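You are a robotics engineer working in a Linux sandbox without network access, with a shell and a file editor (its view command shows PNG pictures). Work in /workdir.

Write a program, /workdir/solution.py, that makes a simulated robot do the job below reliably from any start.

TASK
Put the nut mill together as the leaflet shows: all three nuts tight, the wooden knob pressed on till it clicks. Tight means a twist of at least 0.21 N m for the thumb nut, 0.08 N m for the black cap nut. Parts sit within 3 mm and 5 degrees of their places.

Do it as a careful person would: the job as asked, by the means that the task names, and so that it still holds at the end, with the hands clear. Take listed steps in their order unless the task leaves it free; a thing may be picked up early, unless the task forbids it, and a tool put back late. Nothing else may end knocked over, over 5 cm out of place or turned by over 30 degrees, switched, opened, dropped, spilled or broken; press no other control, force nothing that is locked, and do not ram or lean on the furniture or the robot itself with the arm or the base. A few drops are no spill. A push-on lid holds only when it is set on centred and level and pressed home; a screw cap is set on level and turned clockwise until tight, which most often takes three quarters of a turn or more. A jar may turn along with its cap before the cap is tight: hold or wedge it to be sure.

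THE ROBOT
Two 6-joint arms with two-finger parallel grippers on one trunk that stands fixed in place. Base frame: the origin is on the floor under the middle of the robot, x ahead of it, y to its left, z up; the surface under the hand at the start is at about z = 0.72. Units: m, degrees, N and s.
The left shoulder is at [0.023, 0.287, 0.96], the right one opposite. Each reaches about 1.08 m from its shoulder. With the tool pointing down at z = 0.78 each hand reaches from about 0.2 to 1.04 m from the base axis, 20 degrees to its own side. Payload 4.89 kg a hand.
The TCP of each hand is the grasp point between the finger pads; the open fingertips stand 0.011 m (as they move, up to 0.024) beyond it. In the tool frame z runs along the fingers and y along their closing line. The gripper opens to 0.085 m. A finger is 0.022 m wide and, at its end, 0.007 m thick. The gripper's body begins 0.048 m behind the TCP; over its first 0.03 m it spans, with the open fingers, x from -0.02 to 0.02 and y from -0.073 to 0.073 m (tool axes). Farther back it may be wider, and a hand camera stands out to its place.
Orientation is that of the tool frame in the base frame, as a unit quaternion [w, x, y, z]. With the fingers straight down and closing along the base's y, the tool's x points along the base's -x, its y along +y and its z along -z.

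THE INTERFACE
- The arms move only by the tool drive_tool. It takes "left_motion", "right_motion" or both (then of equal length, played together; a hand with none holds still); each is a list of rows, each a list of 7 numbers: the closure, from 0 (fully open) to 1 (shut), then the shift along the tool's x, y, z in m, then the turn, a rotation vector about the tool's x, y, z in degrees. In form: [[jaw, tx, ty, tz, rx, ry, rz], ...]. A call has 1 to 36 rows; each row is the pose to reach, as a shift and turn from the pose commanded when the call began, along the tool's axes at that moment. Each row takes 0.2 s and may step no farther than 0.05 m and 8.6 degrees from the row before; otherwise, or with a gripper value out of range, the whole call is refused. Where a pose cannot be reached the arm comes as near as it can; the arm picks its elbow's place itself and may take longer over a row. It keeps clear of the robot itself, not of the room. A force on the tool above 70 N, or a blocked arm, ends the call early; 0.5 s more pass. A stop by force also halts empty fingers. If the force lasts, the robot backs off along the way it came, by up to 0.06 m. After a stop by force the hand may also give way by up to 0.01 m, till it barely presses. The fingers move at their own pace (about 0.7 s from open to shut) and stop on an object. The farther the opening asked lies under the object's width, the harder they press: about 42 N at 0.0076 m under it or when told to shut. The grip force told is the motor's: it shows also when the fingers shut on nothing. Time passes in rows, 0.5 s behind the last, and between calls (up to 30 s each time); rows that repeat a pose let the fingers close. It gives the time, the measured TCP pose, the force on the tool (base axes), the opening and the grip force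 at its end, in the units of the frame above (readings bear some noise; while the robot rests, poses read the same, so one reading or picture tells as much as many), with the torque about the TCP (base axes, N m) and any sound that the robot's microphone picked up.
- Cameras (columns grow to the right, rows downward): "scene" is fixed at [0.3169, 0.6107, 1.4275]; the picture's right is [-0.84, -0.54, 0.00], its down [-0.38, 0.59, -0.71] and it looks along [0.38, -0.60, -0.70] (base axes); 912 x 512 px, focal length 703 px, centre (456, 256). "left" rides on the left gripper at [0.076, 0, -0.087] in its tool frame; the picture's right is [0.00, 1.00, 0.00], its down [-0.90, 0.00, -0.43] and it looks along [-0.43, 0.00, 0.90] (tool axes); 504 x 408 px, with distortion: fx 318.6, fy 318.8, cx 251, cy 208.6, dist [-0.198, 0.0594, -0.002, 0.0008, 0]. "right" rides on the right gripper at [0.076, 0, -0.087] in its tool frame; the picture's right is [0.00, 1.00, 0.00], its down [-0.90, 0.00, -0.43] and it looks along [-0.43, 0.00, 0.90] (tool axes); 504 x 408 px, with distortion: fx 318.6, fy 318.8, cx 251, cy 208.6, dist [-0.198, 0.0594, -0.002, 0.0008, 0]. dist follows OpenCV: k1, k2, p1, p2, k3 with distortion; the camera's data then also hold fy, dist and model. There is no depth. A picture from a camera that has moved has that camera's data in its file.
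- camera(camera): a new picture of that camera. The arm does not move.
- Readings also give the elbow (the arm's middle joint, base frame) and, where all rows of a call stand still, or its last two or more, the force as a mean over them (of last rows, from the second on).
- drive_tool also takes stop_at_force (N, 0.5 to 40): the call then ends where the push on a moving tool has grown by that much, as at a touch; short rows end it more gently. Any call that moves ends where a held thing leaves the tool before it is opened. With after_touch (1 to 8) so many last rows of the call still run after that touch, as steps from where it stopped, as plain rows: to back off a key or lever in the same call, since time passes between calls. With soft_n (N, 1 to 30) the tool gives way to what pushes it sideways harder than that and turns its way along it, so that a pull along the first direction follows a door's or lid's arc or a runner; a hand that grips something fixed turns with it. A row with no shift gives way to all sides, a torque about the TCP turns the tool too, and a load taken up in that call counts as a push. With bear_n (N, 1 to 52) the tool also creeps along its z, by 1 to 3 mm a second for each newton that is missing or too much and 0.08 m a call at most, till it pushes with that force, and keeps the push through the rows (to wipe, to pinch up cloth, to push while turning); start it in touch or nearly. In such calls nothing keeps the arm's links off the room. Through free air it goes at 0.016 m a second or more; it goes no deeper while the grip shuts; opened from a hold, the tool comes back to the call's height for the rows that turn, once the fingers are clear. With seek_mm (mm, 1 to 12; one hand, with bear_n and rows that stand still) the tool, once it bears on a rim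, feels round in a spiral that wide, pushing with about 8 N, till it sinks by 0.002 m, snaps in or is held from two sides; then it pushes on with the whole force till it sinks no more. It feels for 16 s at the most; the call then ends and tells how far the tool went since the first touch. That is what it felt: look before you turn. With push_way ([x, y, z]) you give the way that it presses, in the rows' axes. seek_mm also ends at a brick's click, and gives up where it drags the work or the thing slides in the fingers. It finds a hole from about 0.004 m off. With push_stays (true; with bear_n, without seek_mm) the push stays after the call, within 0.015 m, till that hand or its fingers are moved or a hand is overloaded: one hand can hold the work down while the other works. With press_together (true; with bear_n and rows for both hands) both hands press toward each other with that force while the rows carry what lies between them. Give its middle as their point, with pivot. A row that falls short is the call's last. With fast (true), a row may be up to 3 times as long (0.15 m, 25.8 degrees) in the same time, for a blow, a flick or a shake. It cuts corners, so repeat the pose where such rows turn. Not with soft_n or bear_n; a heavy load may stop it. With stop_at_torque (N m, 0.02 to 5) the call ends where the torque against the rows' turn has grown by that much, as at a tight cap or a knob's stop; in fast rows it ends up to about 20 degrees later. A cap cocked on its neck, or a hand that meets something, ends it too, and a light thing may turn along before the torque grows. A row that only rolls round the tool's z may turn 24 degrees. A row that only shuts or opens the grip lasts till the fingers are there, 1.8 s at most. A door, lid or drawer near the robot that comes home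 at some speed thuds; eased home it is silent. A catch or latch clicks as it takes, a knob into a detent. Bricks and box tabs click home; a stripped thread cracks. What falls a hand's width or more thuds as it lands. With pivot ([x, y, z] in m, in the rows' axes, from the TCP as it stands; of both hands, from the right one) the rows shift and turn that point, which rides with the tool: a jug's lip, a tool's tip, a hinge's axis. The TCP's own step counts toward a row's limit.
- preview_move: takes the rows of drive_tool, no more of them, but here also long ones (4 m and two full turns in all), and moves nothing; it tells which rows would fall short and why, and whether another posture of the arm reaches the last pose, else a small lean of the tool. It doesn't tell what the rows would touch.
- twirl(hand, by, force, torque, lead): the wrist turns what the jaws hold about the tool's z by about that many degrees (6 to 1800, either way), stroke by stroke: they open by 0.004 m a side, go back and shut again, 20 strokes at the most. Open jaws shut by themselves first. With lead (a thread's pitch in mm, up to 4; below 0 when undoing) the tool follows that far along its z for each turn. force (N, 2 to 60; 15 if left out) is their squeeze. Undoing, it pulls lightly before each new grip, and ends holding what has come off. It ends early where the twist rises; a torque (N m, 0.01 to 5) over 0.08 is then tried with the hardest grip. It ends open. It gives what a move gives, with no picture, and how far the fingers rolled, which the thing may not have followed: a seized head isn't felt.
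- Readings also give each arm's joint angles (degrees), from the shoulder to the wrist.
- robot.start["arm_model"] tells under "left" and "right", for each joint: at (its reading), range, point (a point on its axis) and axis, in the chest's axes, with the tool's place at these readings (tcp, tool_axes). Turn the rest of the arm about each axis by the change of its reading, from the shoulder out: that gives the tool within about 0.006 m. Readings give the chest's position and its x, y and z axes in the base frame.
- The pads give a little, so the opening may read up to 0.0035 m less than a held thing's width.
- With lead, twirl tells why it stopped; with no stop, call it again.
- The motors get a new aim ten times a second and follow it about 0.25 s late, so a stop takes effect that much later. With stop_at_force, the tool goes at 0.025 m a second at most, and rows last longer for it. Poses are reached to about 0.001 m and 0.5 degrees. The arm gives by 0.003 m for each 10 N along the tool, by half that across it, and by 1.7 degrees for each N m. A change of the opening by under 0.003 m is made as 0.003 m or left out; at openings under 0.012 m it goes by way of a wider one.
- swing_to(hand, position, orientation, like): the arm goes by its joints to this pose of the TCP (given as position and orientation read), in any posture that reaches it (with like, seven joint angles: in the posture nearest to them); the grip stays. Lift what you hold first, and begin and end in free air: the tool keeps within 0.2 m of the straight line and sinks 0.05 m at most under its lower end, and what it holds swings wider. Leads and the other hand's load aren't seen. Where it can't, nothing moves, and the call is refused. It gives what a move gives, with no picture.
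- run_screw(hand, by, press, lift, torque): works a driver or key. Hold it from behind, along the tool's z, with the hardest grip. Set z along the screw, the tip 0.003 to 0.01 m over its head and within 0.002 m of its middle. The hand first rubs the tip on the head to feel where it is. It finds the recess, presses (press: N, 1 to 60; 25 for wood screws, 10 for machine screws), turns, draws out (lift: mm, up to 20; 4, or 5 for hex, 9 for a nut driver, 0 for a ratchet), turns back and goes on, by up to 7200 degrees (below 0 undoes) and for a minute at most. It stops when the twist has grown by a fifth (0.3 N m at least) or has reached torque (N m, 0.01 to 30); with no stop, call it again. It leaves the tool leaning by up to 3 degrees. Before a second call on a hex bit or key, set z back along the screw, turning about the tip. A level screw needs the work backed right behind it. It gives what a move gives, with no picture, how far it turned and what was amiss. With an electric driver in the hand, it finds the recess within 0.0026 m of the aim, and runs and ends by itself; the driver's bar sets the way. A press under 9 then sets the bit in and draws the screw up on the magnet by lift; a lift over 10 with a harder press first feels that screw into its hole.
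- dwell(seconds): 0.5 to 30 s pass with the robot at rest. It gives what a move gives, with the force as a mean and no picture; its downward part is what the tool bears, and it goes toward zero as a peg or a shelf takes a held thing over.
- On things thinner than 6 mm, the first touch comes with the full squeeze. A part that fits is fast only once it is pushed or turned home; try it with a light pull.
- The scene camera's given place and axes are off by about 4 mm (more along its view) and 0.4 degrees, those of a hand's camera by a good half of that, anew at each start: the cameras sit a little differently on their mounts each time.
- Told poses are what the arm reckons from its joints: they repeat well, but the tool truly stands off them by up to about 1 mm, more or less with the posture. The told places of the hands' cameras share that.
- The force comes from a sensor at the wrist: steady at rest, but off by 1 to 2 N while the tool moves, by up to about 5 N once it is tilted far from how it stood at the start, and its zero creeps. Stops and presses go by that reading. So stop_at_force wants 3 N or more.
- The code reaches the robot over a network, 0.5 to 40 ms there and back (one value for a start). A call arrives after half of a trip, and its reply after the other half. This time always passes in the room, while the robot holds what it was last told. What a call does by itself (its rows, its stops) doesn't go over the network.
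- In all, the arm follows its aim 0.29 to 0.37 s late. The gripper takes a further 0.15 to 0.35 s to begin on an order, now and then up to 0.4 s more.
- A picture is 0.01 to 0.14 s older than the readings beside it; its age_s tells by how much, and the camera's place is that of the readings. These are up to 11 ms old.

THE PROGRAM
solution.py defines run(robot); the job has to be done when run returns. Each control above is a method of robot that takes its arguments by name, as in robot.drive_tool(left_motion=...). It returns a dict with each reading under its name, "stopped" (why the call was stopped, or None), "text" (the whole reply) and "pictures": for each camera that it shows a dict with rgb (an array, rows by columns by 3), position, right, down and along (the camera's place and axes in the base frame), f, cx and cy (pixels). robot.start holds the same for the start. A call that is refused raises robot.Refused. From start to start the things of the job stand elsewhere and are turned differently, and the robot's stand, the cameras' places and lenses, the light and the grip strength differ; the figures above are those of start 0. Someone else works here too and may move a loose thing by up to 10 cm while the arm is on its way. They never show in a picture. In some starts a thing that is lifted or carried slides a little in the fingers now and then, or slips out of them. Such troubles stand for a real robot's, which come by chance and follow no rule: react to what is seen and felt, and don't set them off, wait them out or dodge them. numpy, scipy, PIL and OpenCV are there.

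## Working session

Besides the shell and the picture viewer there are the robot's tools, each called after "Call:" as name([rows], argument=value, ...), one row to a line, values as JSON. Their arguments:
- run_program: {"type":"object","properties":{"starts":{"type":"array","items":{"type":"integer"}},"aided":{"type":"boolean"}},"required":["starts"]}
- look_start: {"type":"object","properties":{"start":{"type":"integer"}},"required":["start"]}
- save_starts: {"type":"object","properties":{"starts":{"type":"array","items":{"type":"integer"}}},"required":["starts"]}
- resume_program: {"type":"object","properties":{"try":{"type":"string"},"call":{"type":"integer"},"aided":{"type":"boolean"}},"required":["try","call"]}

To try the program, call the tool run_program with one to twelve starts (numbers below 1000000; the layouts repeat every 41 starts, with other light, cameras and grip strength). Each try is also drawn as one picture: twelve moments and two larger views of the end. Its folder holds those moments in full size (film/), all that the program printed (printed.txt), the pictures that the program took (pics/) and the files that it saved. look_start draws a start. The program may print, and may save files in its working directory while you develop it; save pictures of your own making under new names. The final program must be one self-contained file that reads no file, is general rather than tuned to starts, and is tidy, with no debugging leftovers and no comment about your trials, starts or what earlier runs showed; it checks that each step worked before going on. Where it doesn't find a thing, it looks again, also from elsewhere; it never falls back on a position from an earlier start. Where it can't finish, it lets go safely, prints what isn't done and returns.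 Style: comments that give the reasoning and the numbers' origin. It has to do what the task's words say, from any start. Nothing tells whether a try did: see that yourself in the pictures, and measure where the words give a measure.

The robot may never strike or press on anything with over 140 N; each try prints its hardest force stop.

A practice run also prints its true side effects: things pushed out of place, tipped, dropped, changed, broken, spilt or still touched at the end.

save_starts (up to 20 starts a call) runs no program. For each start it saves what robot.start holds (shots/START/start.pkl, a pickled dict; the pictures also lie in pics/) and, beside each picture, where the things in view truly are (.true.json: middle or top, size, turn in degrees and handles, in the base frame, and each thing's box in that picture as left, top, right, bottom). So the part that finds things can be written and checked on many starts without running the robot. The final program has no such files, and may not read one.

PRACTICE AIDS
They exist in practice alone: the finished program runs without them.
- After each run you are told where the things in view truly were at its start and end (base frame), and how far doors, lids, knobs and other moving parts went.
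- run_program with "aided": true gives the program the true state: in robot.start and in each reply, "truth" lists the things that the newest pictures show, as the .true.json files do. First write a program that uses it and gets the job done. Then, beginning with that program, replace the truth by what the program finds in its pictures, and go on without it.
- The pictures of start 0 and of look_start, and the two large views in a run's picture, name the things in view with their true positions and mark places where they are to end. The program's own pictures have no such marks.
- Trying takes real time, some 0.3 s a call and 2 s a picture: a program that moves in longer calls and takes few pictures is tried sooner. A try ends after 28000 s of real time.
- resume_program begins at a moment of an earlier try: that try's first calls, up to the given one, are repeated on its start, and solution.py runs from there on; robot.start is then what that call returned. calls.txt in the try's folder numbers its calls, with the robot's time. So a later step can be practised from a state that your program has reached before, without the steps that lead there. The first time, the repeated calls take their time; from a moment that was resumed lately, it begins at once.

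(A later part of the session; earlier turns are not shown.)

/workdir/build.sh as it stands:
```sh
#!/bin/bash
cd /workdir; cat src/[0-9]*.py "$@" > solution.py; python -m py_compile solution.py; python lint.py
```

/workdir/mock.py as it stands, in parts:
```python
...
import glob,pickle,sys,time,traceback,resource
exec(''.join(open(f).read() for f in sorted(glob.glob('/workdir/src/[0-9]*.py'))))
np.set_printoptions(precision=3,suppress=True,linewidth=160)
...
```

```bash
cd /workdir && rm -rf src_025 && cp -r src src_025 && ./build.sh dev/trace.py && cat dev/trace.py | head -80; df -h /workdir | tail -1; free -m; mkdir -p fz && cp -r src fz/ && sed 's#/workdir/src/#/workdir/fz/src/#' mock.py > fz/mock.py && (cd fz && OMP_NUM_THREADS=1 nohup nice -n 19 python mock.py $(seq 1000 1122) > ../v/fuzz.log 2>&1 &)
```

```text
dups []
unused []
unused methods []
long []


# ======== development logging
import pickle, sys, time, traceback, resource
np.set_printoptions(precision=1, suppress=True, linewidth=200)
_T = open('trace.txt', 'w'); _S = dict(n=0, bench=None, truth={}, t=0)
def _where():
    skip = ('drive', 'move', '<lambda>', 'persist', 'run', 'refit_host', '<genexpr>', '<listcomp>', 'try_to_go', '<module>')
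    return '/'.join(f.name for f in traceback.extract_stack() if f.filename.endswith('solution.py') and f.name not in skip and f.name[0] != '_')
def _log(*a): print(*a, file=_T, flush=True)
def _rel(pose):
    b = _S['bench']; return inverse(b.mill.pose) @ pose if b and b.mill else pose
def _p6(pose): return unscrew(pose) * np.repeat((1000, 57.296), 3)
_take = Arm.take_reply
def _take2(self, reply, trust):
    aim = self.aim; r = _take(self, reply, trust); _S['t'] = reply['t']
    extra = {k[:50]: str(v)[:160] for k, v in reply.items() if not (k.startswith(('left_', 'right_', 'chest', 'stop')) or k in ('text', 'pictures', 'truth', 't') or 'joints allow' in k)}
    _log('%6.1f' % reply['t'], self.side[0], _rel(self.pose)[:3, 3] * 1000, 'off', (self.pose - aim)[:3, 3] * 1000, '%.1fd' % apart(aim, self.pose)[1], 'F', self.force,
         'Mz %.2f' % self.read('moment')[2], 'gap %.1f' % (self.gap * 1000), _where(), ('STOP ' + r[:110]) if r else '', extra or '')
    if reply['t'] > _S.get("cap", 1800): raise _Cap()
    return r
class _Cap(BaseException): pass
Arm.take_reply = _take2
def _look(self):
    r = self.robot.camera(camera=self.side); pic = r['pictures'][self.side]
    v = View(pic, self.pose, self.mount, self.gain, self.gap); v.n = _S['n']; _S['n'] += 1; b = _S['bench']
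    v.truth = r.get('truth') or []
    meta = {k: x for k, x in pic.items() if k != 'rgb'}
    _V = open('views%s.pkl' % (v.n // 70 or ''), 'ab')
    pickle.dump(dict(n=v.n, t=_S['t'], where=_where(), side=self.side, png=cv2.imencode('.png', v.rgb)[1], meta=meta, pose=self.pose, mount=self.mount.copy(), gain=self.gain.copy(), gap=self.gap,
                     truth=v.truth, things=[(t.shape.name, t.pose, t in b.mounted) for t in b.things], load=self.load and (self.load.shape.name, self.load.pose)), _V); _V.close()
    _log('       view', v.n, _where())
    return v
Arm.look = _look
_NAMES = {'bush': 'white bush', 'collar': 'blue collar', 'cap nut': 'black cap nut', 'crank': 'mill crank', 'hopper': 'red hopper', 'drawer': 'catch drawer', 'bridge': 'black bridge', 'knob': 'wooden knob', 'parts board': 'mill parts board'}
def _err(shape, pose, views):
    c = [t for v in views[-1:] for t in getattr(v, 'truth', []) if t['name'] == _NAMES.get(shape.name, shape.name)]
    if not c: return ''
    m = apply(pose, shape.middle); t = min(c, key=lambda t: np.linalg.norm(m - t['centre']))
    return 'ERR %s tilt %.0f/%s' % ((m - t['centre']) * 1000, angle_between(pose[:3, 2], Z), t.get('tilt'))
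_fit = fit
def fit(shape, pose, views, slack, others=(), widths=FINE, at=None):
    out, score = _fit(shape, pose, views, slack, others, widths, at); w = _where()
    if not w.endswith(('judged/fit', 'best_fit/fit', 'fit_load/fit')):
        _log('         fit', shape.name, w.split('/')[-2], [v.n for v in views], 'score %.2f' % score, 'moved', (apply(out, shape.middle) - apply(pose, shape.middle)) * 1000, '%.1fd' % apart(pose, out)[1], _err(shape, out, views))
    return out, score
_best_fit = best_fit
def best_fit(shape, starts, views, *a, **k):
    out, score = _best_fit(shape, starts, views, *a, **k)
    _log('         best', shape.name, _where().split('/')[-2], [v.n for v in views], 'score %.2f' % score, 'moved', (apply(out, shape.middle) - apply(starts[0], shape.middle)) * 1000, '%.1fd' % apart(starts[0], out)[1], _err(shape, out, views))
    return out, score
_fit_load = fit_load
def fit_load(arm, view, *a, **k):
    out, score = _fit_load(arm, view, *a, **k); s = arm.load.shape
    if 'refit_load' not in _where(): _log('         load', s.name, view.n, 'score %.2f' % score, 'moved', (apply(out, s.middle) - arm.load.middle) * 1000, _err(s, view.tool @ out, [view]))
    else: _S['scores'] = _S.get('scores', []) + [score]
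    return out, score
_refit_load = refit_load
def refit_load(arm, view, *a):
    s = arm.load.shape; before = arm.load.pose; _S['scores'] = []; seen = _refit_load(arm, view, *a); out = arm.load.pose
    _log('         reload', s.name, view.n, 'score %.2f/%.2f' % (_S['scores'][-1], max(_S['scores'][:-1])), 'moved', (apply(out, s.middle) - apply(before, s.middle)) * 1000, '%.1fd' % apart(before, out)[1], _err(s, view.tool @ out, [view]))
    return seen
_settle = settle
def settle(shape, poses, views, known):
    t = _settle(shape, poses, views, known)
    if 'look_closely' in _where(): _log('         settle', shape.name, [v.n for v in views], 'score %.2f' % t.score, _rel(frame(t.middle))[:3, 3] * 1000, _err(shape, t.pose, views))
    return t
_find = Search.find
def _find2(self, shape, *a, **k):
    t = _find(self, shape, *a, **k); _log('         found', shape.name, 'score %.2f' % t.score, t.middle * 1000, 'yaw %.0f' % heading(t.pose), next((e for e in (_err(shape, t.pose, [v]) for v in self.views) if e), '')); return t
Search.find = _find2
_pick = pick
def pick(bench, part, plan):
    g = plan.grip; _log('       PLAN', part.shape.name, plan.arm.side, 'cost %.1f/%.1f' % (plan.cost, g.cost), 'width %.0f' % (g.width * 1000), 'lean %.0f -> %.0f' % (leaning(plan.start @ g.pose), leaning(plan.way[-1] @ g.pose)), 'grip', _p6(g.pose)[:3])
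    return _pick(bench, part, plan)
_stroke = Spanner.stroke
def _stroke2(self, torque):
    r = _stroke(self, torque); _log('       STROKE to %.0f of %d twist %.3f' % (self.angle, self.twirl.span, r)); return r
Spanner.stroke = _stroke2
_trouble = Trouble.__init__
/dev/vda        252G  2.7G   79G   4% /
               total        used        free      shared  buff/cache   available
Mem:            3984         370        3439          13         394        3613
Swap:              0           0           0
```

Call:
run_program(starts=[249,261,262,263,264,265,266,269,270,271,272,275], aided=true)

```text
start 249: the program ran to its end; ended at 1222 s after 539 calls; force stops 0; side effects: none; picture: runs/025_start249/film.png
truly, at the start (base frame, m): mill body middle [0.875, -0.133, 0.805], turned -90.0 degrees; catch drawer middle [0.875, 0.034, 0.751], turned 93.0 degrees; grinding ring middle [0.785, 0.156, 0.74], turned 142.0 degrees; red hopper middle [0.955, 0.199, 0.754], turned 76.0 degrees; grinding shaft middle [0.765, 0.002, 0.735], turned -179.0 degrees; black bridge middle [0.945, -0.474, 0.74], turned -86.0 degrees; white bush middle [0.775, -0.266, 0.733], turned 7.0 degrees; blue collar middle [0.888, -0.378, 0.734], turned 5.0 degrees; mill crank middle [0.86, -0.554, 0.745], turned -73.0 degrees; thumb nut middle [0.793, -0.407, 0.735], turned -134.0 degrees; thumb nut middle [0.846, -0.316, 0.735], turned 110.0 degrees; black cap nut middle [0.897, -0.285, 0.738], turned 172.0 degrees; wooden knob middle [0.973, -0.343, 0.739], turned 51.0 degrees; hopper board middle [0.855, 0.142, 0.731], turned -90.0 degrees
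truly, at the end (base frame, m): mill body middle [0.875, -0.133, 0.805], turned -90.0 degrees; catch drawer middle [0.853, -0.133, 0.755], turned -90.0 degrees; grinding ring middle [0.875, -0.132, 0.812], turned 90.0 degrees; red hopper middle [0.874, -0.133, 0.838], turned 86.0 degrees; grinding shaft middle [0.875, -0.133, 0.851], turned 92.0 degrees; black bridge middle [0.875, -0.132, 0.87], turned -90.0 degrees; white bush middle [0.875, -0.133, 0.875], turned -84.0 degrees; blue collar middle [0.875, -0.133, 0.89], turned 5.0 degrees; mill crank middle [0.874, -0.174, 0.908], turned -90.0 degrees; thumb nut middle [0.875, -0.196, 0.881], turned -139.0 degrees; thumb nut middle [0.875, -0.07, 0.881], turned 132.0 degrees; black cap nut middle [0.874, -0.133, 0.919], turned -179.0 degrees; wooden knob middle [0.874, -0.219, 0.923], turned 114.0 degrees
truly, parts that move: kitchen scale tare button slides from 0 (shut) to 2 (open) mm: -0 at the start, -0 to -0 on the way, -0 at the end
The nut mill is put together.
t 1222

start 261: the program ran to its end; ended at 1140 s after 543 calls; force stops 0; side effects: none; picture: runs/025_start261/film.png
truly, at the start (base frame, m): mill body middle [0.794, -0.129, 0.805], turned -91.0 degrees; catch drawer middle [0.838, 0.11, 0.751], turned 81.0 degrees; grinding ring middle [0.65, 0.25, 0.738], turned -40.0 degrees; red hopper middle [0.771, 0.287, 0.754], turned 80.0 degrees; grinding shaft middle [0.704, 0.167, 0.798], turned -86.0 degrees; black bridge middle [0.844, -0.447, 0.74], turned -89.0 degrees; white bush middle [0.777, -0.542, 0.737], turned 67.0 degrees; blue collar middle [0.844, -0.568, 0.731], turned -176.0 degrees; mill crank middle [0.698, -0.549, 0.743], turned 65.0 degrees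; thumb nut middle [0.753, -0.435, 0.735], turned -23.0 degrees; thumb nut middle [0.657, -0.253, 0.732], turned -98.0 degrees; black cap nut middle [0.741, -0.317, 0.738], turned 1.0 degrees; wooden knob middle [0.794, -0.373, 0.742], turned 23.0 degrees; hopper board middle [0.771, 0.156, 0.731], turned -86.0 degrees; mill parts board middle [0.771, -0.403, 0.728], turned -89.0 degrees
truly, at the end (base frame, m): mill body middle [0.794, -0.129, 0.805], turned -91.0 degrees; catch drawer middle [0.772, -0.128, 0.755], turned -91.0 degrees; grinding ring middle [0.794, -0.128, 0.812], turned -91.0 degrees; red hopper middle [0.793, -0.128, 0.838], turned -160.0 degrees; grinding shaft middle [0.794, -0.128, 0.851], turned 91.0 degrees; black bridge middle [0.794, -0.128, 0.87], turned -90.0 degrees; mill crank middle [0.794, -0.169, 0.908], turned -90.0 degrees; thumb nut middle [0.793, -0.192, 0.881], turned -25.0 degrees; thumb nut middle [0.795, -0.066, 0.881], turned -22.0 degrees; black cap nut middle [0.794, -0.129, 0.919], turned -175.0 degrees; wooden knob middle [0.794, -0.215, 0.923], turned 111.0 degrees; mill parts board middle [0.771, -0.403, 0.728], turned -89.0 degrees
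truly, parts that move: kitchen scale tare button slides from 0 (shut) to 2 (open) mm: -0 at the start, -0 to -0 on the way, -0 at the end
The nut mill is put together.
t 1140

start 262: the program ran to its end; ended at 1146 s after 531 calls; force stops 0; side effects: none; picture: runs/025_start262/film.png
truly, at the start (base frame, m): mill body middle [0.702, -0.022, 0.805], turned -89.0 degrees; catch drawer middle [0.792, 0.188, 0.751], turned -89.0 degrees; grinding ring middle [0.609, 0.399, 0.738], turned 2.0 degrees; red hopper middle [0.801, 0.332, 0.754], turned 153.0 degrees; grinding shaft middle [0.661, 0.2, 0.745], turned -163.0 degrees; black bridge middle [0.778, -0.335, 0.74], turned -83.0 degrees; white bush middle [0.68, -0.179, 0.737], turned 32.0 degrees; blue collar middle [0.739, -0.213, 0.734], turned -91.0 degrees; mill crank middle [0.711, -0.338, 0.749], turned -83.0 degrees; thumb nut middle [0.693, -0.231, 0.735], turned 142.0 degrees; thumb nut middle [0.606, -0.309, 0.735], turned 90.0 degrees; black cap nut middle [0.73, -0.425, 0.738], turned 18.0 degrees; wooden knob middle [0.64, -0.468, 0.736], turned -77.0 degrees; mill parts board middle [0.701, -0.299, 0.728], turned -83.0 degrees; hopper board middle [0.713, 0.261, 0.731], turned -86.0 degrees
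truly, at the end (base frame, m): mill body middle [0.702, -0.021, 0.805], turned -89.0 degrees; catch drawer middle [0.68, -0.021, 0.755], turned -89.0 degrees; grinding ring middle [0.702, -0.021, 0.812], turned 92.0 degrees; red hopper middle [0.703, -0.02, 0.838], turned 146.0 degrees; black bridge middle [0.703, -0.021, 0.87], turned -89.0 degrees; mill crank middle [0.703, -0.063, 0.908], turned -88.0 degrees; thumb nut middle [0.704, -0.084, 0.881], turned 133.0 degrees; thumb nut middle [0.701, 0.042, 0.881], turned 67.0 degrees; black cap nut middle [0.703, -0.022, 0.919], turned 14.0 degrees; wooden knob middle [0.705, -0.108, 0.923], turned 100.0 degrees; mill parts board middle [0.702, -0.298, 0.728], turned -83.0 degrees; hopper board middle [0.713, 0.261, 0.731], turned -86.0 degrees
truly, parts that move: kitchen scale tare button slides from 0 (shut) to 2 (open) mm: -0 at the start, -0 to -0 on the way, -0 at the end
The nut mill is put together.
t 1146

start 263: the program ran to its end; ended at 1140 s after 537 calls; force stops 0; side effects: none; picture: runs/025_start263/film.png
truly, at the start (base frame, m): mill body middle [0.709, -0.042, 0.805], turned -88.0 degrees; catch drawer middle [0.738, 0.154, 0.751], turned -103.0 degrees; grinding ring middle [0.578, 0.391, 0.737], turned -45.0 degrees; red hopper middle [0.757, 0.312, 0.754], turned 177.0 degrees; grinding shaft middle [0.559, 0.145, 0.735], turned -97.0 degrees; black bridge middle [0.721, -0.385, 0.74], turned -93.0 degrees; white bush middle [0.532, -0.185, 0.733], turned -94.0 degrees; blue collar middle [0.552, -0.446, 0.734], turned -120.0 degrees; mill crank middle [0.626, -0.461, 0.745], turned -134.0 degrees; thumb nut middle [0.642, -0.372, 0.735], turned -129.0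 degrees; thumb nut middle [0.56, -0.269, 0.735], turned -35.0 degrees; black cap nut middle [0.56, -0.366, 0.738], turned -146.0 degrees; wooden knob middle [0.62, -0.309, 0.742], turned 54.0 degrees; mill parts board middle [0.652, -0.336, 0.728], turned -93.0 degrees; hopper board middle [0.667, 0.235, 0.731], turned -93.0 degrees; small zip bag middle [0.832, -0.219, 0.722]
truly, at the end (base frame, m): mill body middle [0.709, -0.042, 0.805], turned -88.0 degrees; catch drawer middle [0.687, -0.043, 0.755], turned -88.0 degrees; grinding ring middle [0.709, -0.042, 0.812], turned -88.0 degrees; red hopper middle [0.709, -0.042, 0.838], turned -180.0 degrees; grinding shaft middle [0.71, -0.042, 0.851], turned -85.0 degrees; black bridge middle [0.709, -0.043, 0.87], turned -88.0 degrees; white bush middle [0.71, -0.042, 0.875], turned -113.0 degrees; blue collar middle [0.71, -0.042, 0.89], turned -53.0 degrees; thumb nut middle [0.712, -0.105, 0.881], turned -135.0 degrees; thumb nut middle [0.707, 0.021, 0.881], turned -46.0 degrees; black cap nut middle [0.71, -0.043, 0.919], turned -59.0 degrees; wooden knob middle [0.714, -0.129, 0.923], turned 100.0 degrees; mill parts board middle [0.652, -0.336, 0.728], turned -93.0 degrees; hopper board middle [0.667, 0.235, 0.731], turned -93.0 degrees
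truly, parts that move: kitchen scale tare button slides from 0 (shut) to 2 (open) mm: -0 at the start, -0 to -0 on the way, -0 at the end
second thumb nut: the jaws missed the thumb nut
The nut mill is put together.
t 1140

start 264: the program ran to its end; ended at 1703 s after 785 calls; force stops 0; side effects: none; picture: runs/025_start264/film.png
truly, at the start (base frame, m): mill body middle [0.836, -0.069, 0.805], turned 11.0 degrees; catch drawer middle [0.889, 0.125, 0.751], turned 63.0 degrees; grinding ring middle [0.746, 0.275, 0.74], turned -68.0 degrees; red hopper middle [0.882, 0.287, 0.754], turned 62.0 degrees; grinding shaft middle [0.688, 0.194, 0.735], turned -33.0 degrees; black bridge middle [0.903, -0.381, 0.74], turned -84.0 degrees; white bush middle [0.759, -0.346, 0.737], turned -146.0 degrees; blue collar middle [0.743, -0.507, 0.731], turned 17.0 degrees; mill crank middle [0.84, -0.444, 0.748], turned 104.0 degrees; thumb nut middle [0.804, -0.219, 0.735], turned 100.0 degrees; thumb nut middle [0.857, -0.201, 0.735], turned -149.0 degrees; black cap nut middle [0.693, -0.254, 0.73], turned 112.0 degrees; wooden knob middle [0.755, -0.445, 0.741], turned 84.0 degrees; hopper board middle [0.815, 0.209, 0.731], turned -94.0 degrees; mill parts board middle [0.827, -0.344, 0.728], turned -84.0 degrees
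truly, at the end (base frame, m): mill body middle [0.841, -0.078, 0.805], turned 15.0 degrees; catch drawer middle [0.846, -0.1, 0.755], turned 15.0 degrees; grinding ring middle [0.84, -0.078, 0.812], turned 15.0 degrees; red hopper middle [0.842, -0.076, 0.838], turned 77.0 degrees; grinding shaft middle [0.841, -0.078, 0.851], turned -78.0 degrees; black bridge middle [0.841, -0.077, 0.87], turned -165.0 degrees; white bush middle [0.841, -0.078, 0.875], turned -132.0 degrees; blue collar middle [0.841, -0.078, 0.89], turned 35.0 degrees; mill crank middle [0.881, -0.067, 0.908], turned 15.0 degrees; thumb nut middle [0.902, -0.061, 0.882], turned 10.0 degrees; thumb nut middle [0.78, -0.094, 0.881], turned -171.0 degrees; black cap nut middle [0.842, -0.078, 0.919], turned 29.0 degrees; wooden knob middle [0.925, -0.055, 0.923], turned -83.0 degrees
truly, parts that move: kitchen scale tare button slides from 0 (shut) to 2 (open) mm: -0 at the start, -0 to -0 on the way, -0 at the end
drawer: the right hand didn't get through: stopped in row 18 (right hand): the held thing left the tool; the commanded pose is now the measured one
first thumb nut: the thumb nut has come off
first thumb nut: the thumb nut has come off
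first thumb nut: the right hand didn't get through: stopped in row 4 (right hand): the held thing left the tool; the commanded pose is now the measured one
first thumb nut: the right hand didn't get through: stopped in row 4 (right hand): the held thing left the tool; the commanded pose is now the measured one
first thumb nut: the right hand didn't get through: stopped in row 4 (right hand): the held thing left the tool; the commanded pose is now the measured one
SKIPPED first thumb nut
crank: the right hand didn't get through: stopped in row 5 (right hand): the held thing left the tool; the commanded pose is now the measured one
The nut mill is put together.
t 1703

start 265: the program ran to its end; ended at 1115 s after 529 calls; force stops 0; side effects: none; picture: runs/025_start265/film.png
truly, at the start (base frame, m): mill body middle [0.727, -0.088, 0.805], turned -89.0 degrees; catch drawer middle [0.828, 0.136, 0.751], turned 152.0 degrees; grinding ring middle [0.669, 0.139, 0.74], turned 131.0 degrees; red hopper middle [0.843, 0.344, 0.752], turned -133.0 degrees; grinding shaft middle [0.65, 0.281, 0.738], turned -39.0 degrees; black bridge middle [0.803, -0.4, 0.74], turned -90.0 degrees; white bush middle [0.776, -0.25, 0.737], turned -77.0 degrees; blue collar middle [0.725, -0.275, 0.734], turned -170.0 degrees; mill crank middle [0.706, -0.36, 0.746], turned -82.0 degrees; thumb nut middle [0.641, -0.316, 0.735], turned 41.0 degrees; thumb nut middle [0.738, -0.471, 0.735], turned 98.0 degrees; black cap nut middle [0.65, -0.423, 0.738], turned 99.0 degrees; wooden knob middle [0.824, -0.292, 0.741], turned -5.0 degrees; mill parts board middle [0.731, -0.356, 0.728], turned -90.0 degrees; hopper board middle [0.736, 0.218, 0.731], turned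 -92.0 degrees
truly, at the end (base frame, m): mill body middle [0.727, -0.088, 0.805], turned -89.0 degrees; catch drawer middle [0.705, -0.088, 0.755], turned -89.0 degrees; grinding ring middle [0.727, -0.088, 0.812], turned 91.0 degrees; red hopper middle [0.726, -0.089, 0.838], turned -111.0 degrees; grinding shaft middle [0.726, -0.088, 0.851], turned -178.0 degrees; black bridge middle [0.726, -0.088, 0.87], turned -89.0 degrees; white bush middle [0.726, -0.088, 0.875], turned -66.0 degrees; blue collar middle [0.726, -0.088, 0.89], turned -156.0 degrees; mill crank middle [0.727, -0.129, 0.908], turned -88.0 degrees; thumb nut middle [0.728, -0.151, 0.881], turned 28.0 degrees; thumb nut middle [0.726, -0.025, 0.881], turned 96.0 degrees; black cap nut middle [0.725, -0.088, 0.919], turned -169.0 degrees; wooden knob middle [0.728, -0.174, 0.923], turned 48.0 degrees; mill parts board middle [0.731, -0.356, 0.728], turned -90.0 degrees
truly, parts that move: kitchen scale tare button slides from 0 (shut) to 2 (open) mm: -0 at the start, -0 to -0 on the way, -0 at the end
The nut mill is put together.
t 1115

start 266: the program ran to its end; ended at 1186 s after 569 calls; force stops 0; side effects: none; picture: runs/025_start266/film.png
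truly, at the start (base frame, m): mill body middle [0.636, -0.087, 0.805], turned -92.0 degrees; catch drawer middle [0.655, 0.107, 0.751], turned -90.0 degrees; grinding ring middle [0.581, 0.337, 0.74], turned 162.0 degrees; red hopper middle [0.741, 0.246, 0.754], turned 135.0 degrees; grinding shaft middle [0.556, 0.216, 0.739], turned -2.0 degrees; black bridge middle [0.738, -0.409, 0.74], turned -93.0 degrees; white bush middle [0.68, -0.222, 0.737], turned -24.0 degrees; blue collar middle [0.542, -0.26, 0.726], turned 112.0 degrees; mill crank middle [0.602, -0.518, 0.738], turned -14.0 degrees; thumb nut middle [0.582, -0.309, 0.735], turned -109.0 degrees; thumb nut middle [0.652, -0.302, 0.735], turned 74.0 degrees; black cap nut middle [0.615, -0.419, 0.738], turned 156.0 degrees; wooden knob middle [0.746, -0.298, 0.742], turned -171.0 degrees; mill parts board middle [0.669, -0.359, 0.728], turned -93.0 degrees; hopper board middle [0.655, 0.192, 0.731], turned -90.0 degrees
truly, at the end (base frame, m): mill body middle [0.636, -0.087, 0.805], turned -92.0 degrees; catch drawer middle [0.614, -0.086, 0.755], turned -92.0 degrees; grinding ring middle [0.636, -0.086, 0.812], turned -92.0 degrees; red hopper middle [0.636, -0.086, 0.838], turned 132.0 degrees; grinding shaft middle [0.636, -0.086, 0.851], turned -94.0 degrees; black bridge middle [0.636, -0.086, 0.87], turned -92.0 degrees; white bush middle [0.636, -0.086, 0.875], turned -35.0 degrees; blue collar middle [0.636, -0.086, 0.89], turned 73.0 degrees; mill crank middle [0.635, -0.128, 0.908], turned -92.0 degrees; thumb nut middle [0.638, -0.024, 0.881], turned -119.0 degrees; thumb nut middle [0.633, -0.149, 0.881], turned 68.0 degrees; black cap nut middle [0.636, -0.087, 0.919], turned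 63.0 degrees; wooden knob middle [0.634, -0.173, 0.923], turned 123.0 degrees; mill parts board middle [0.669, -0.359, 0.728], turned -93.0 degrees; hopper board middle [0.655, 0.192, 0.731], turned -90.0 degrees
truly, parts that move: kitchen scale tare button slides from 0 (shut) to 2 (open) mm: -0 at the start, -0 to -0 on the way, -0 at the end; right box latch turns from 0 (shut) to 80 (open) degrees: 0 at the start, 0 to 0 on the way, 0 at the end
hopper: the right hand didn't get through: stopped in row 5 (right hand): the held thing left the tool; the commanded pose is now the measured one
first thumb nut: the right hand didn't get through: stopped in row 8 (right hand): the held thing left the tool; the commanded pose is now the measured one
The nut mill is put together.
t 1186

start 269: the program ran to its end; ended at 1345 s after 607 calls; force stops 0; side effects: none; picture: runs/025_start269/film.png
truly, at the start (base frame, m): mill body middle [0.879, -0.125, 0.805], turned -92.0 degrees; catch drawer middle [0.852, 0.059, 0.751], turned -90.0 degrees; grinding ring middle [0.739, 0.161, 0.738], turned -99.0 degrees; red hopper middle [0.964, 0.243, 0.753], turned -77.0 degrees; grinding shaft middle [0.86, 0.183, 0.739], turned 110.0 degrees; black bridge middle [0.927, -0.453, 0.74], turned -90.0 degrees; white bush middle [0.974, -0.265, 0.732], turned 139.0 degrees; blue collar middle [0.834, -0.535, 0.734], turned 47.0 degrees; mill crank middle [0.86, -0.449, 0.749], turned -90.0 degrees; thumb nut middle [0.739, -0.504, 0.729], turned -42.0 degrees; thumb nut middle [0.739, -0.374, 0.731], turned 172.0 degrees; black cap nut middle [0.813, -0.472, 0.738], turned 124.0 degrees; wooden knob middle [0.792, -0.406, 0.742], turned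 -76.0 degrees
truly, at the end (base frame, m): mill body middle [0.879, -0.124, 0.805], turned -91.0 degrees; catch drawer middle [0.856, -0.124, 0.755], turned -91.0 degrees; grinding ring middle [0.879, -0.124, 0.812], turned -92.0 degrees; red hopper middle [0.879, -0.125, 0.838], turned -94.0 degrees; grinding shaft middle [0.879, -0.125, 0.851], turned 1.0 degrees; black bridge middle [0.879, -0.124, 0.87], turned -92.0 degrees; white bush middle [0.879, -0.125, 0.875], turned 149.0 degrees; mill crank middle [0.878, -0.166, 0.908], turned -92.0 degrees; thumb nut middle [0.88, -0.062, 0.881], turned -138.0 degrees; thumb nut middle [0.877, -0.187, 0.881], turned 159.0 degrees; black cap nut middle [0.879, -0.125, 0.919], turned 126.0 degrees; wooden knob middle [0.876, -0.211, 0.923], turned 143.0 degrees
truly, parts that move: kitchen scale tare button slides from 0 (shut) to 2 (open) mm: -0 at the start, -0 to -0 on the way, -0 at the end
crank: the shaft's square can't be felt
The nut mill is put together.
t 1345

start 270: the program ran to its end; ended at 1302 s after 584 calls; force stops 0; side effects: none; picture: runs/025_start270/film.png
truly, at the start (base frame, m): mill body middle [0.812, -0.084, 0.805], turned -91.0 degrees; catch drawer middle [0.901, 0.131, 0.751], turned -178.0 degrees; grinding ring middle [0.913, 0.341, 0.737], turned -124.0 degrees; red hopper middle [0.729, 0.108, 0.754], turned 146.0 degrees; grinding shaft middle [0.877, 0.245, 0.737], turned 92.0 degrees; black bridge middle [0.877, -0.403, 0.74], turned -90.0 degrees; white bush middle [0.724, -0.542, 0.729], turned 113.0 degrees; blue collar middle [0.882, -0.515, 0.731], turned 95.0 degrees; mill crank middle [0.691, -0.43, 0.74], turned 118.0 degrees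; thumb nut middle [0.69, -0.333, 0.731], turned 93.0 degrees; thumb nut middle [0.702, -0.214, 0.735], turned 101.0 degrees; black cap nut middle [0.854, -0.259, 0.738], turned -17.0 degrees; wooden knob middle [0.823, -0.503, 0.741], turned -74.0 degrees; hopper board middle [0.797, 0.196, 0.731], turned -91.0 degrees; mill parts board middle [0.805, -0.358, 0.728], turned -90.0 degrees
truly, at the end (base frame, m): mill body middle [0.812, -0.084, 0.805], turned -91.0 degrees; catch drawer middle [0.79, -0.084, 0.755], turned -91.0 degrees; grinding ring middle [0.812, -0.084, 0.812], turned -92.0 degrees; red hopper middle [0.812, -0.085, 0.838], turned 151.0 degrees; grinding shaft middle [0.812, -0.084, 0.851], turned -88.0 degrees; black bridge middle [0.812, -0.084, 0.87], turned -91.0 degrees; blue collar middle [0.812, -0.084, 0.89], turned 148.0 degrees; mill crank middle [0.812, -0.126, 0.908], turned -90.0 degrees; thumb nut middle [0.813, -0.021, 0.881], turned 79.0 degrees; thumb nut middle [0.811, -0.147, 0.881], turned 89.0 degrees; black cap nut middle [0.812, -0.085, 0.919], turned 166.0 degrees; wooden knob middle [0.812, -0.171, 0.923], turned -114.0 degrees
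truly, parts that move: kitchen scale tare button slides from 0 (shut) to 2 (open) mm: -0 at the start, -0 to -0 on the way, -0 at the end
bush: the bush isn't where it was
collar: the collar doesn't go in
The nut mill is put together.
t 1302

start 271: the program ran to its end; ended at 1226 s after 594 calls; force stops 0; side effects: none; picture: runs/025_start271/film.png
truly, at the start (base frame, m): mill body middle [0.744, -0.142, 0.805], turned -90.0 degrees; catch drawer middle [0.841, 0.052, 0.751], turned -179.0 degrees; grinding ring middle [0.665, 0.291, 0.737], turned -68.0 degrees; red hopper middle [0.836, 0.228, 0.754], turned -44.0 degrees; grinding shaft middle [0.704, 0.139, 0.739], turned -100.0 degrees; black bridge middle [0.827, -0.453, 0.74], turned -90.0 degrees; white bush middle [0.743, -0.348, 0.737], turned -54.0 degrees; blue collar middle [0.741, -0.557, 0.734], turned 74.0 degrees; mill crank middle [0.76, -0.448, 0.749], turned -90.0 degrees; thumb nut middle [0.834, -0.569, 0.729], turned -24.0 degrees; thumb nut middle [0.64, -0.435, 0.731], turned -64.0 degrees; black cap nut middle [0.868, -0.26, 0.736], turned -106.0 degrees; wooden knob middle [0.794, -0.28, 0.741], turned -26.0 degrees; mill parts board middle [0.755, -0.408, 0.728], turned -90.0 degrees; hopper board middle [0.756, 0.138, 0.731], turned -92.0 degrees
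truly, at the end (base frame, m): mill body middle [0.744, -0.142, 0.805], turned -90.0 degrees; catch drawer middle [0.722, -0.142, 0.755], turned -90.0 degrees; grinding ring middle [0.745, -0.142, 0.812], turned -90.0 degrees; red hopper middle [0.744, -0.142, 0.838], turned -107.0 degrees; grinding shaft middle [0.744, -0.142, 0.851], turned 92.0 degrees; black bridge middle [0.745, -0.142, 0.87], turned -90.0 degrees; mill crank middle [0.744, -0.184, 0.908], turned -91.0 degrees; thumb nut middle [0.745, -0.079, 0.881], turned -32.0 degrees; thumb nut middle [0.744, -0.205, 0.881], turned -78.0 degrees; black cap nut middle [0.744, -0.143, 0.919], turned -111.0 degrees; wooden knob middle [0.743, -0.229, 0.923], turned 51.0 degrees; mill parts board middle [0.755, -0.408, 0.728], turned -90.0 degrees
truly, parts that move: kitchen scale tare button slides from 0 (shut) to 2 (open) mm: -0 at the start, -0 to -0 on the way, -0 at the end
grinding ring: the grinding ring isn't where it was
knob: the knob doesn't go in
The nut mill is put together.
t 1226

start 272: the program ran to its end; ended at 1236 s after 559 calls; force stops 0; side effects: none; picture: runs/025_start272/film.png
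truly, at the start (base frame, m): mill body middle [0.794, -0.126, 0.805], turned -94.0 degrees; catch drawer middle [0.812, 0.077, 0.751], turned -89.0 degrees; grinding ring middle [0.908, 0.176, 0.74], turned -92.0 degrees; red hopper middle [0.921, 0.3, 0.751], turned 93.0 degrees; grinding shaft middle [0.808, 0.2, 0.739], turned 161.0 degrees; black bridge middle [0.869, -0.472, 0.74], turned -95.0 degrees; white bush middle [0.822, -0.467, 0.737], turned -27.0 degrees; blue collar middle [0.728, -0.344, 0.734], turned -7.0 degrees; mill crank middle [0.757, -0.555, 0.741], turned -132.0 degrees; thumb nut middle [0.743, -0.287, 0.735], turned 91.0 degrees; thumb nut middle [0.704, -0.39, 0.735], turned -127.0 degrees; black cap nut middle [0.721, -0.452, 0.738], turned -173.0 degrees; wooden knob middle [0.926, -0.308, 0.737], turned 45.0 degrees; mill parts board middle [0.801, -0.421, 0.728], turned -95.0 degrees; hopper board middle [0.81, 0.162, 0.731], turned -89.0 degrees
truly, at the end (base frame, m): mill body middle [0.794, -0.126, 0.805], turned -94.0 degrees; catch drawer middle [0.772, -0.126, 0.755], turned -94.0 degrees; grinding ring middle [0.795, -0.126, 0.812], turned -94.0 degrees; red hopper middle [0.794, -0.126, 0.838], turned 62.0 degrees; grinding shaft middle [0.794, -0.126, 0.851], turned 88.0 degrees; black bridge middle [0.794, -0.127, 0.87], turned -94.0 degrees; white bush middle [0.794, -0.126, 0.875], turned -3.0 degrees; blue collar middle [0.795, -0.126, 0.89], turned 11.0 degrees; mill crank middle [0.792, -0.168, 0.908], turned -93.0 degrees; thumb nut middle [0.79, -0.189, 0.881], turned 80.0 degrees; thumb nut middle [0.799, -0.063, 0.881], turned -114.0 degrees; black cap nut middle [0.794, -0.127, 0.919], turned -176.0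 degrees; wooden knob middle [0.789, -0.213, 0.923], turned -28.0 degrees
truly, parts that move: kitchen scale tare button slides from 0 (shut) to 2 (open) mm: -0 at the start, -0 to -0 on the way, -0 at the end
drawer: the jaws missed the drawer
The nut mill is put together.
t 1236

start 275: the program ran to its end; ended at 1097 s after 490 calls; force stops 0; side effects: none; picture: runs/025_start275/film.png
truly, at the start (base frame, m): mill body middle [0.733, -0.075, 0.806], turned 160.0 degrees; catch drawer middle [0.659, 0.113, 0.751], turned -93.0 degrees; grinding ring middle [0.688, 0.34, 0.74], turned -20.0 degrees; red hopper middle [0.708, 0.228, 0.754], turned -95.0 degrees; grinding shaft middle [0.542, 0.082, 0.731], turned -168.0 degrees; black bridge middle [0.715, -0.427, 0.74], turned -95.0 degrees; white bush middle [0.674, -0.303, 0.737], turned -37.0 degrees; blue collar middle [0.533, -0.312, 0.731], turned -101.0 degrees; mill crank middle [0.649, -0.416, 0.749], turned -95.0 degrees; thumb nut middle [0.743, -0.296, 0.735], turned 100.0 degrees; thumb nut middle [0.548, -0.24, 0.732], turned -9.0 degrees; black cap nut middle [0.558, -0.398, 0.738], turned -83.0 degrees; wooden knob middle [0.637, -0.512, 0.742], turned 14.0 degrees; mill parts board middle [0.648, -0.376, 0.728], turned -95.0 degrees; hopper board middle [0.664, 0.198, 0.731], turned -93.0 degrees; small zip bag middle [0.832, -0.269, 0.722]
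truly, at the end (base frame, m): mill body middle [0.733, -0.076, 0.806], turned 160.0 degrees; catch drawer middle [0.741, -0.055, 0.756], turned 160.0 degrees; grinding ring middle [0.733, -0.076, 0.813], turned -20.0 degrees; red hopper middle [0.732, -0.077, 0.839], turned -98.0 degrees; grinding shaft middle [0.733, -0.077, 0.852], turned 68.0 degrees; black bridge middle [0.733, -0.076, 0.871], turned -20.0 degrees; white bush middle [0.732, -0.077, 0.876], turned -21.0 degrees; blue collar middle [0.733, -0.077, 0.891], turned 105.0 degrees; mill crank middle [0.693, -0.063, 0.909], turned 160.0 degrees; thumb nut middle [0.673, -0.055, 0.882], turned 88.0 degrees; thumb nut middle [0.791, -0.099, 0.883], turned 57.0 degrees; black cap nut middle [0.731, -0.077, 0.92], turned -167.0 degrees; wooden knob middle [0.651, -0.048, 0.924], turned -14.0 degrees; mill parts board middle [0.648, -0.376, 0.728], turned -95.0 degrees; hopper board middle [0.664, 0.198, 0.731], turned -93.0 degrees
truly, parts that move: kitchen scale tare button slides from 0 (shut) to 2 (open) mm: -0 at the start, -0 to -0 on the way, -0 at the end
The nut mill is put together.
t 1097
```

```bash
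cd /workdir; tail -3 v/fuzz.log; grep -c "put together" v/fuzz.log; grep -v "put together\|^[0-9]* sim\|slow\|few edge" v/fuzz.log | cut -c1-150 | sort | uniq -c | sort -rn | head -30; cat tl.sh
```

```text
#### start 1122
The nut mill is put together.
sim 882 cpu 34 calls 376 pics 108 rss 192 ['137392', '48580', '0']
113
      9   set aside drawer False 0.3s
      6   set aside drawer False 0.2s
      4 drawer: no grip suits the drawer
      4   set aside grinding shaft True 9.8s
      4   TROUBLE no grip suits the drawer fit_drawer/insert_drawer/take
      3   set aside thumb nut True 3.9s
      3   set aside knob True 5.9s
      3   set aside hopper True 1.5s
      3   set aside hopper True 1.2s
      3   set aside grinding ring True 1.0s
      3   set aside grinding ring True 0.7s
      2 second thumb nut: the thumb nut is not to be seen
      2 hopper: the hopper is not to be seen
      2 grinding shaft: the grinding shaft is not to be seen
      2 grinding ring: the grinding ring is not to be seen
      2 crank: the crank is not to be seen
      2 collar: the collar is not to be seen
      2 cap nut: the right hand has no clear way
      2 cap nut: the cap nut is not to be seen
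      2 Not done: drawer, grinding ring, hopper, grinding shaft, bridge, first thumb nut, second thumb nut, bush, collar, crank, cap nut, crank turned for the
      2 Not done: cap nut, crank turned for the knob, knob, shaft centred, crank as in the leaflet
      2   set aside thumb nut True 4.5s
      2   set aside thumb nut True 4.3s
      2   set aside thumb nut True 3.8s
      2   set aside knob True 7.2s
      2   set aside knob True 4.7s
      2   set aside grinding shaft True 9.3s
      2   set aside grinding shaft True 13.9s
      2   set aside grinding shaft True 13.7s
      2   set aside grinding shaft True 13.5s
#!/bin/bash
# tl.sh RUN_START from [to]: trace excerpt
f=$(ls -d runs/*_start$1 | tail -1)/trace.txt; [[ $1 == *_* ]] && f=runs/$1/trace.txt
sed -n "/===== $2/,/^ *$2.* cpu /p" $f | sed -e 's/stopped in row \([0-9]*\) ([a-z]* hand): the /r\1 /' -e 's/; th.*//' -e 's/  */ /g' -e 's/\[ /[/g' -e 's/ \]/]/g' -e 's/fit_[a-z_]*\///' -e 's/mount\///' -e 's/take\/pick\/pick/pick/' -e 's/locate\/look_closely\/look_at/closely/' -e 's/changed by as much as was asked//' | grep -v "^ view" | cut -c1-${3:-170}
```

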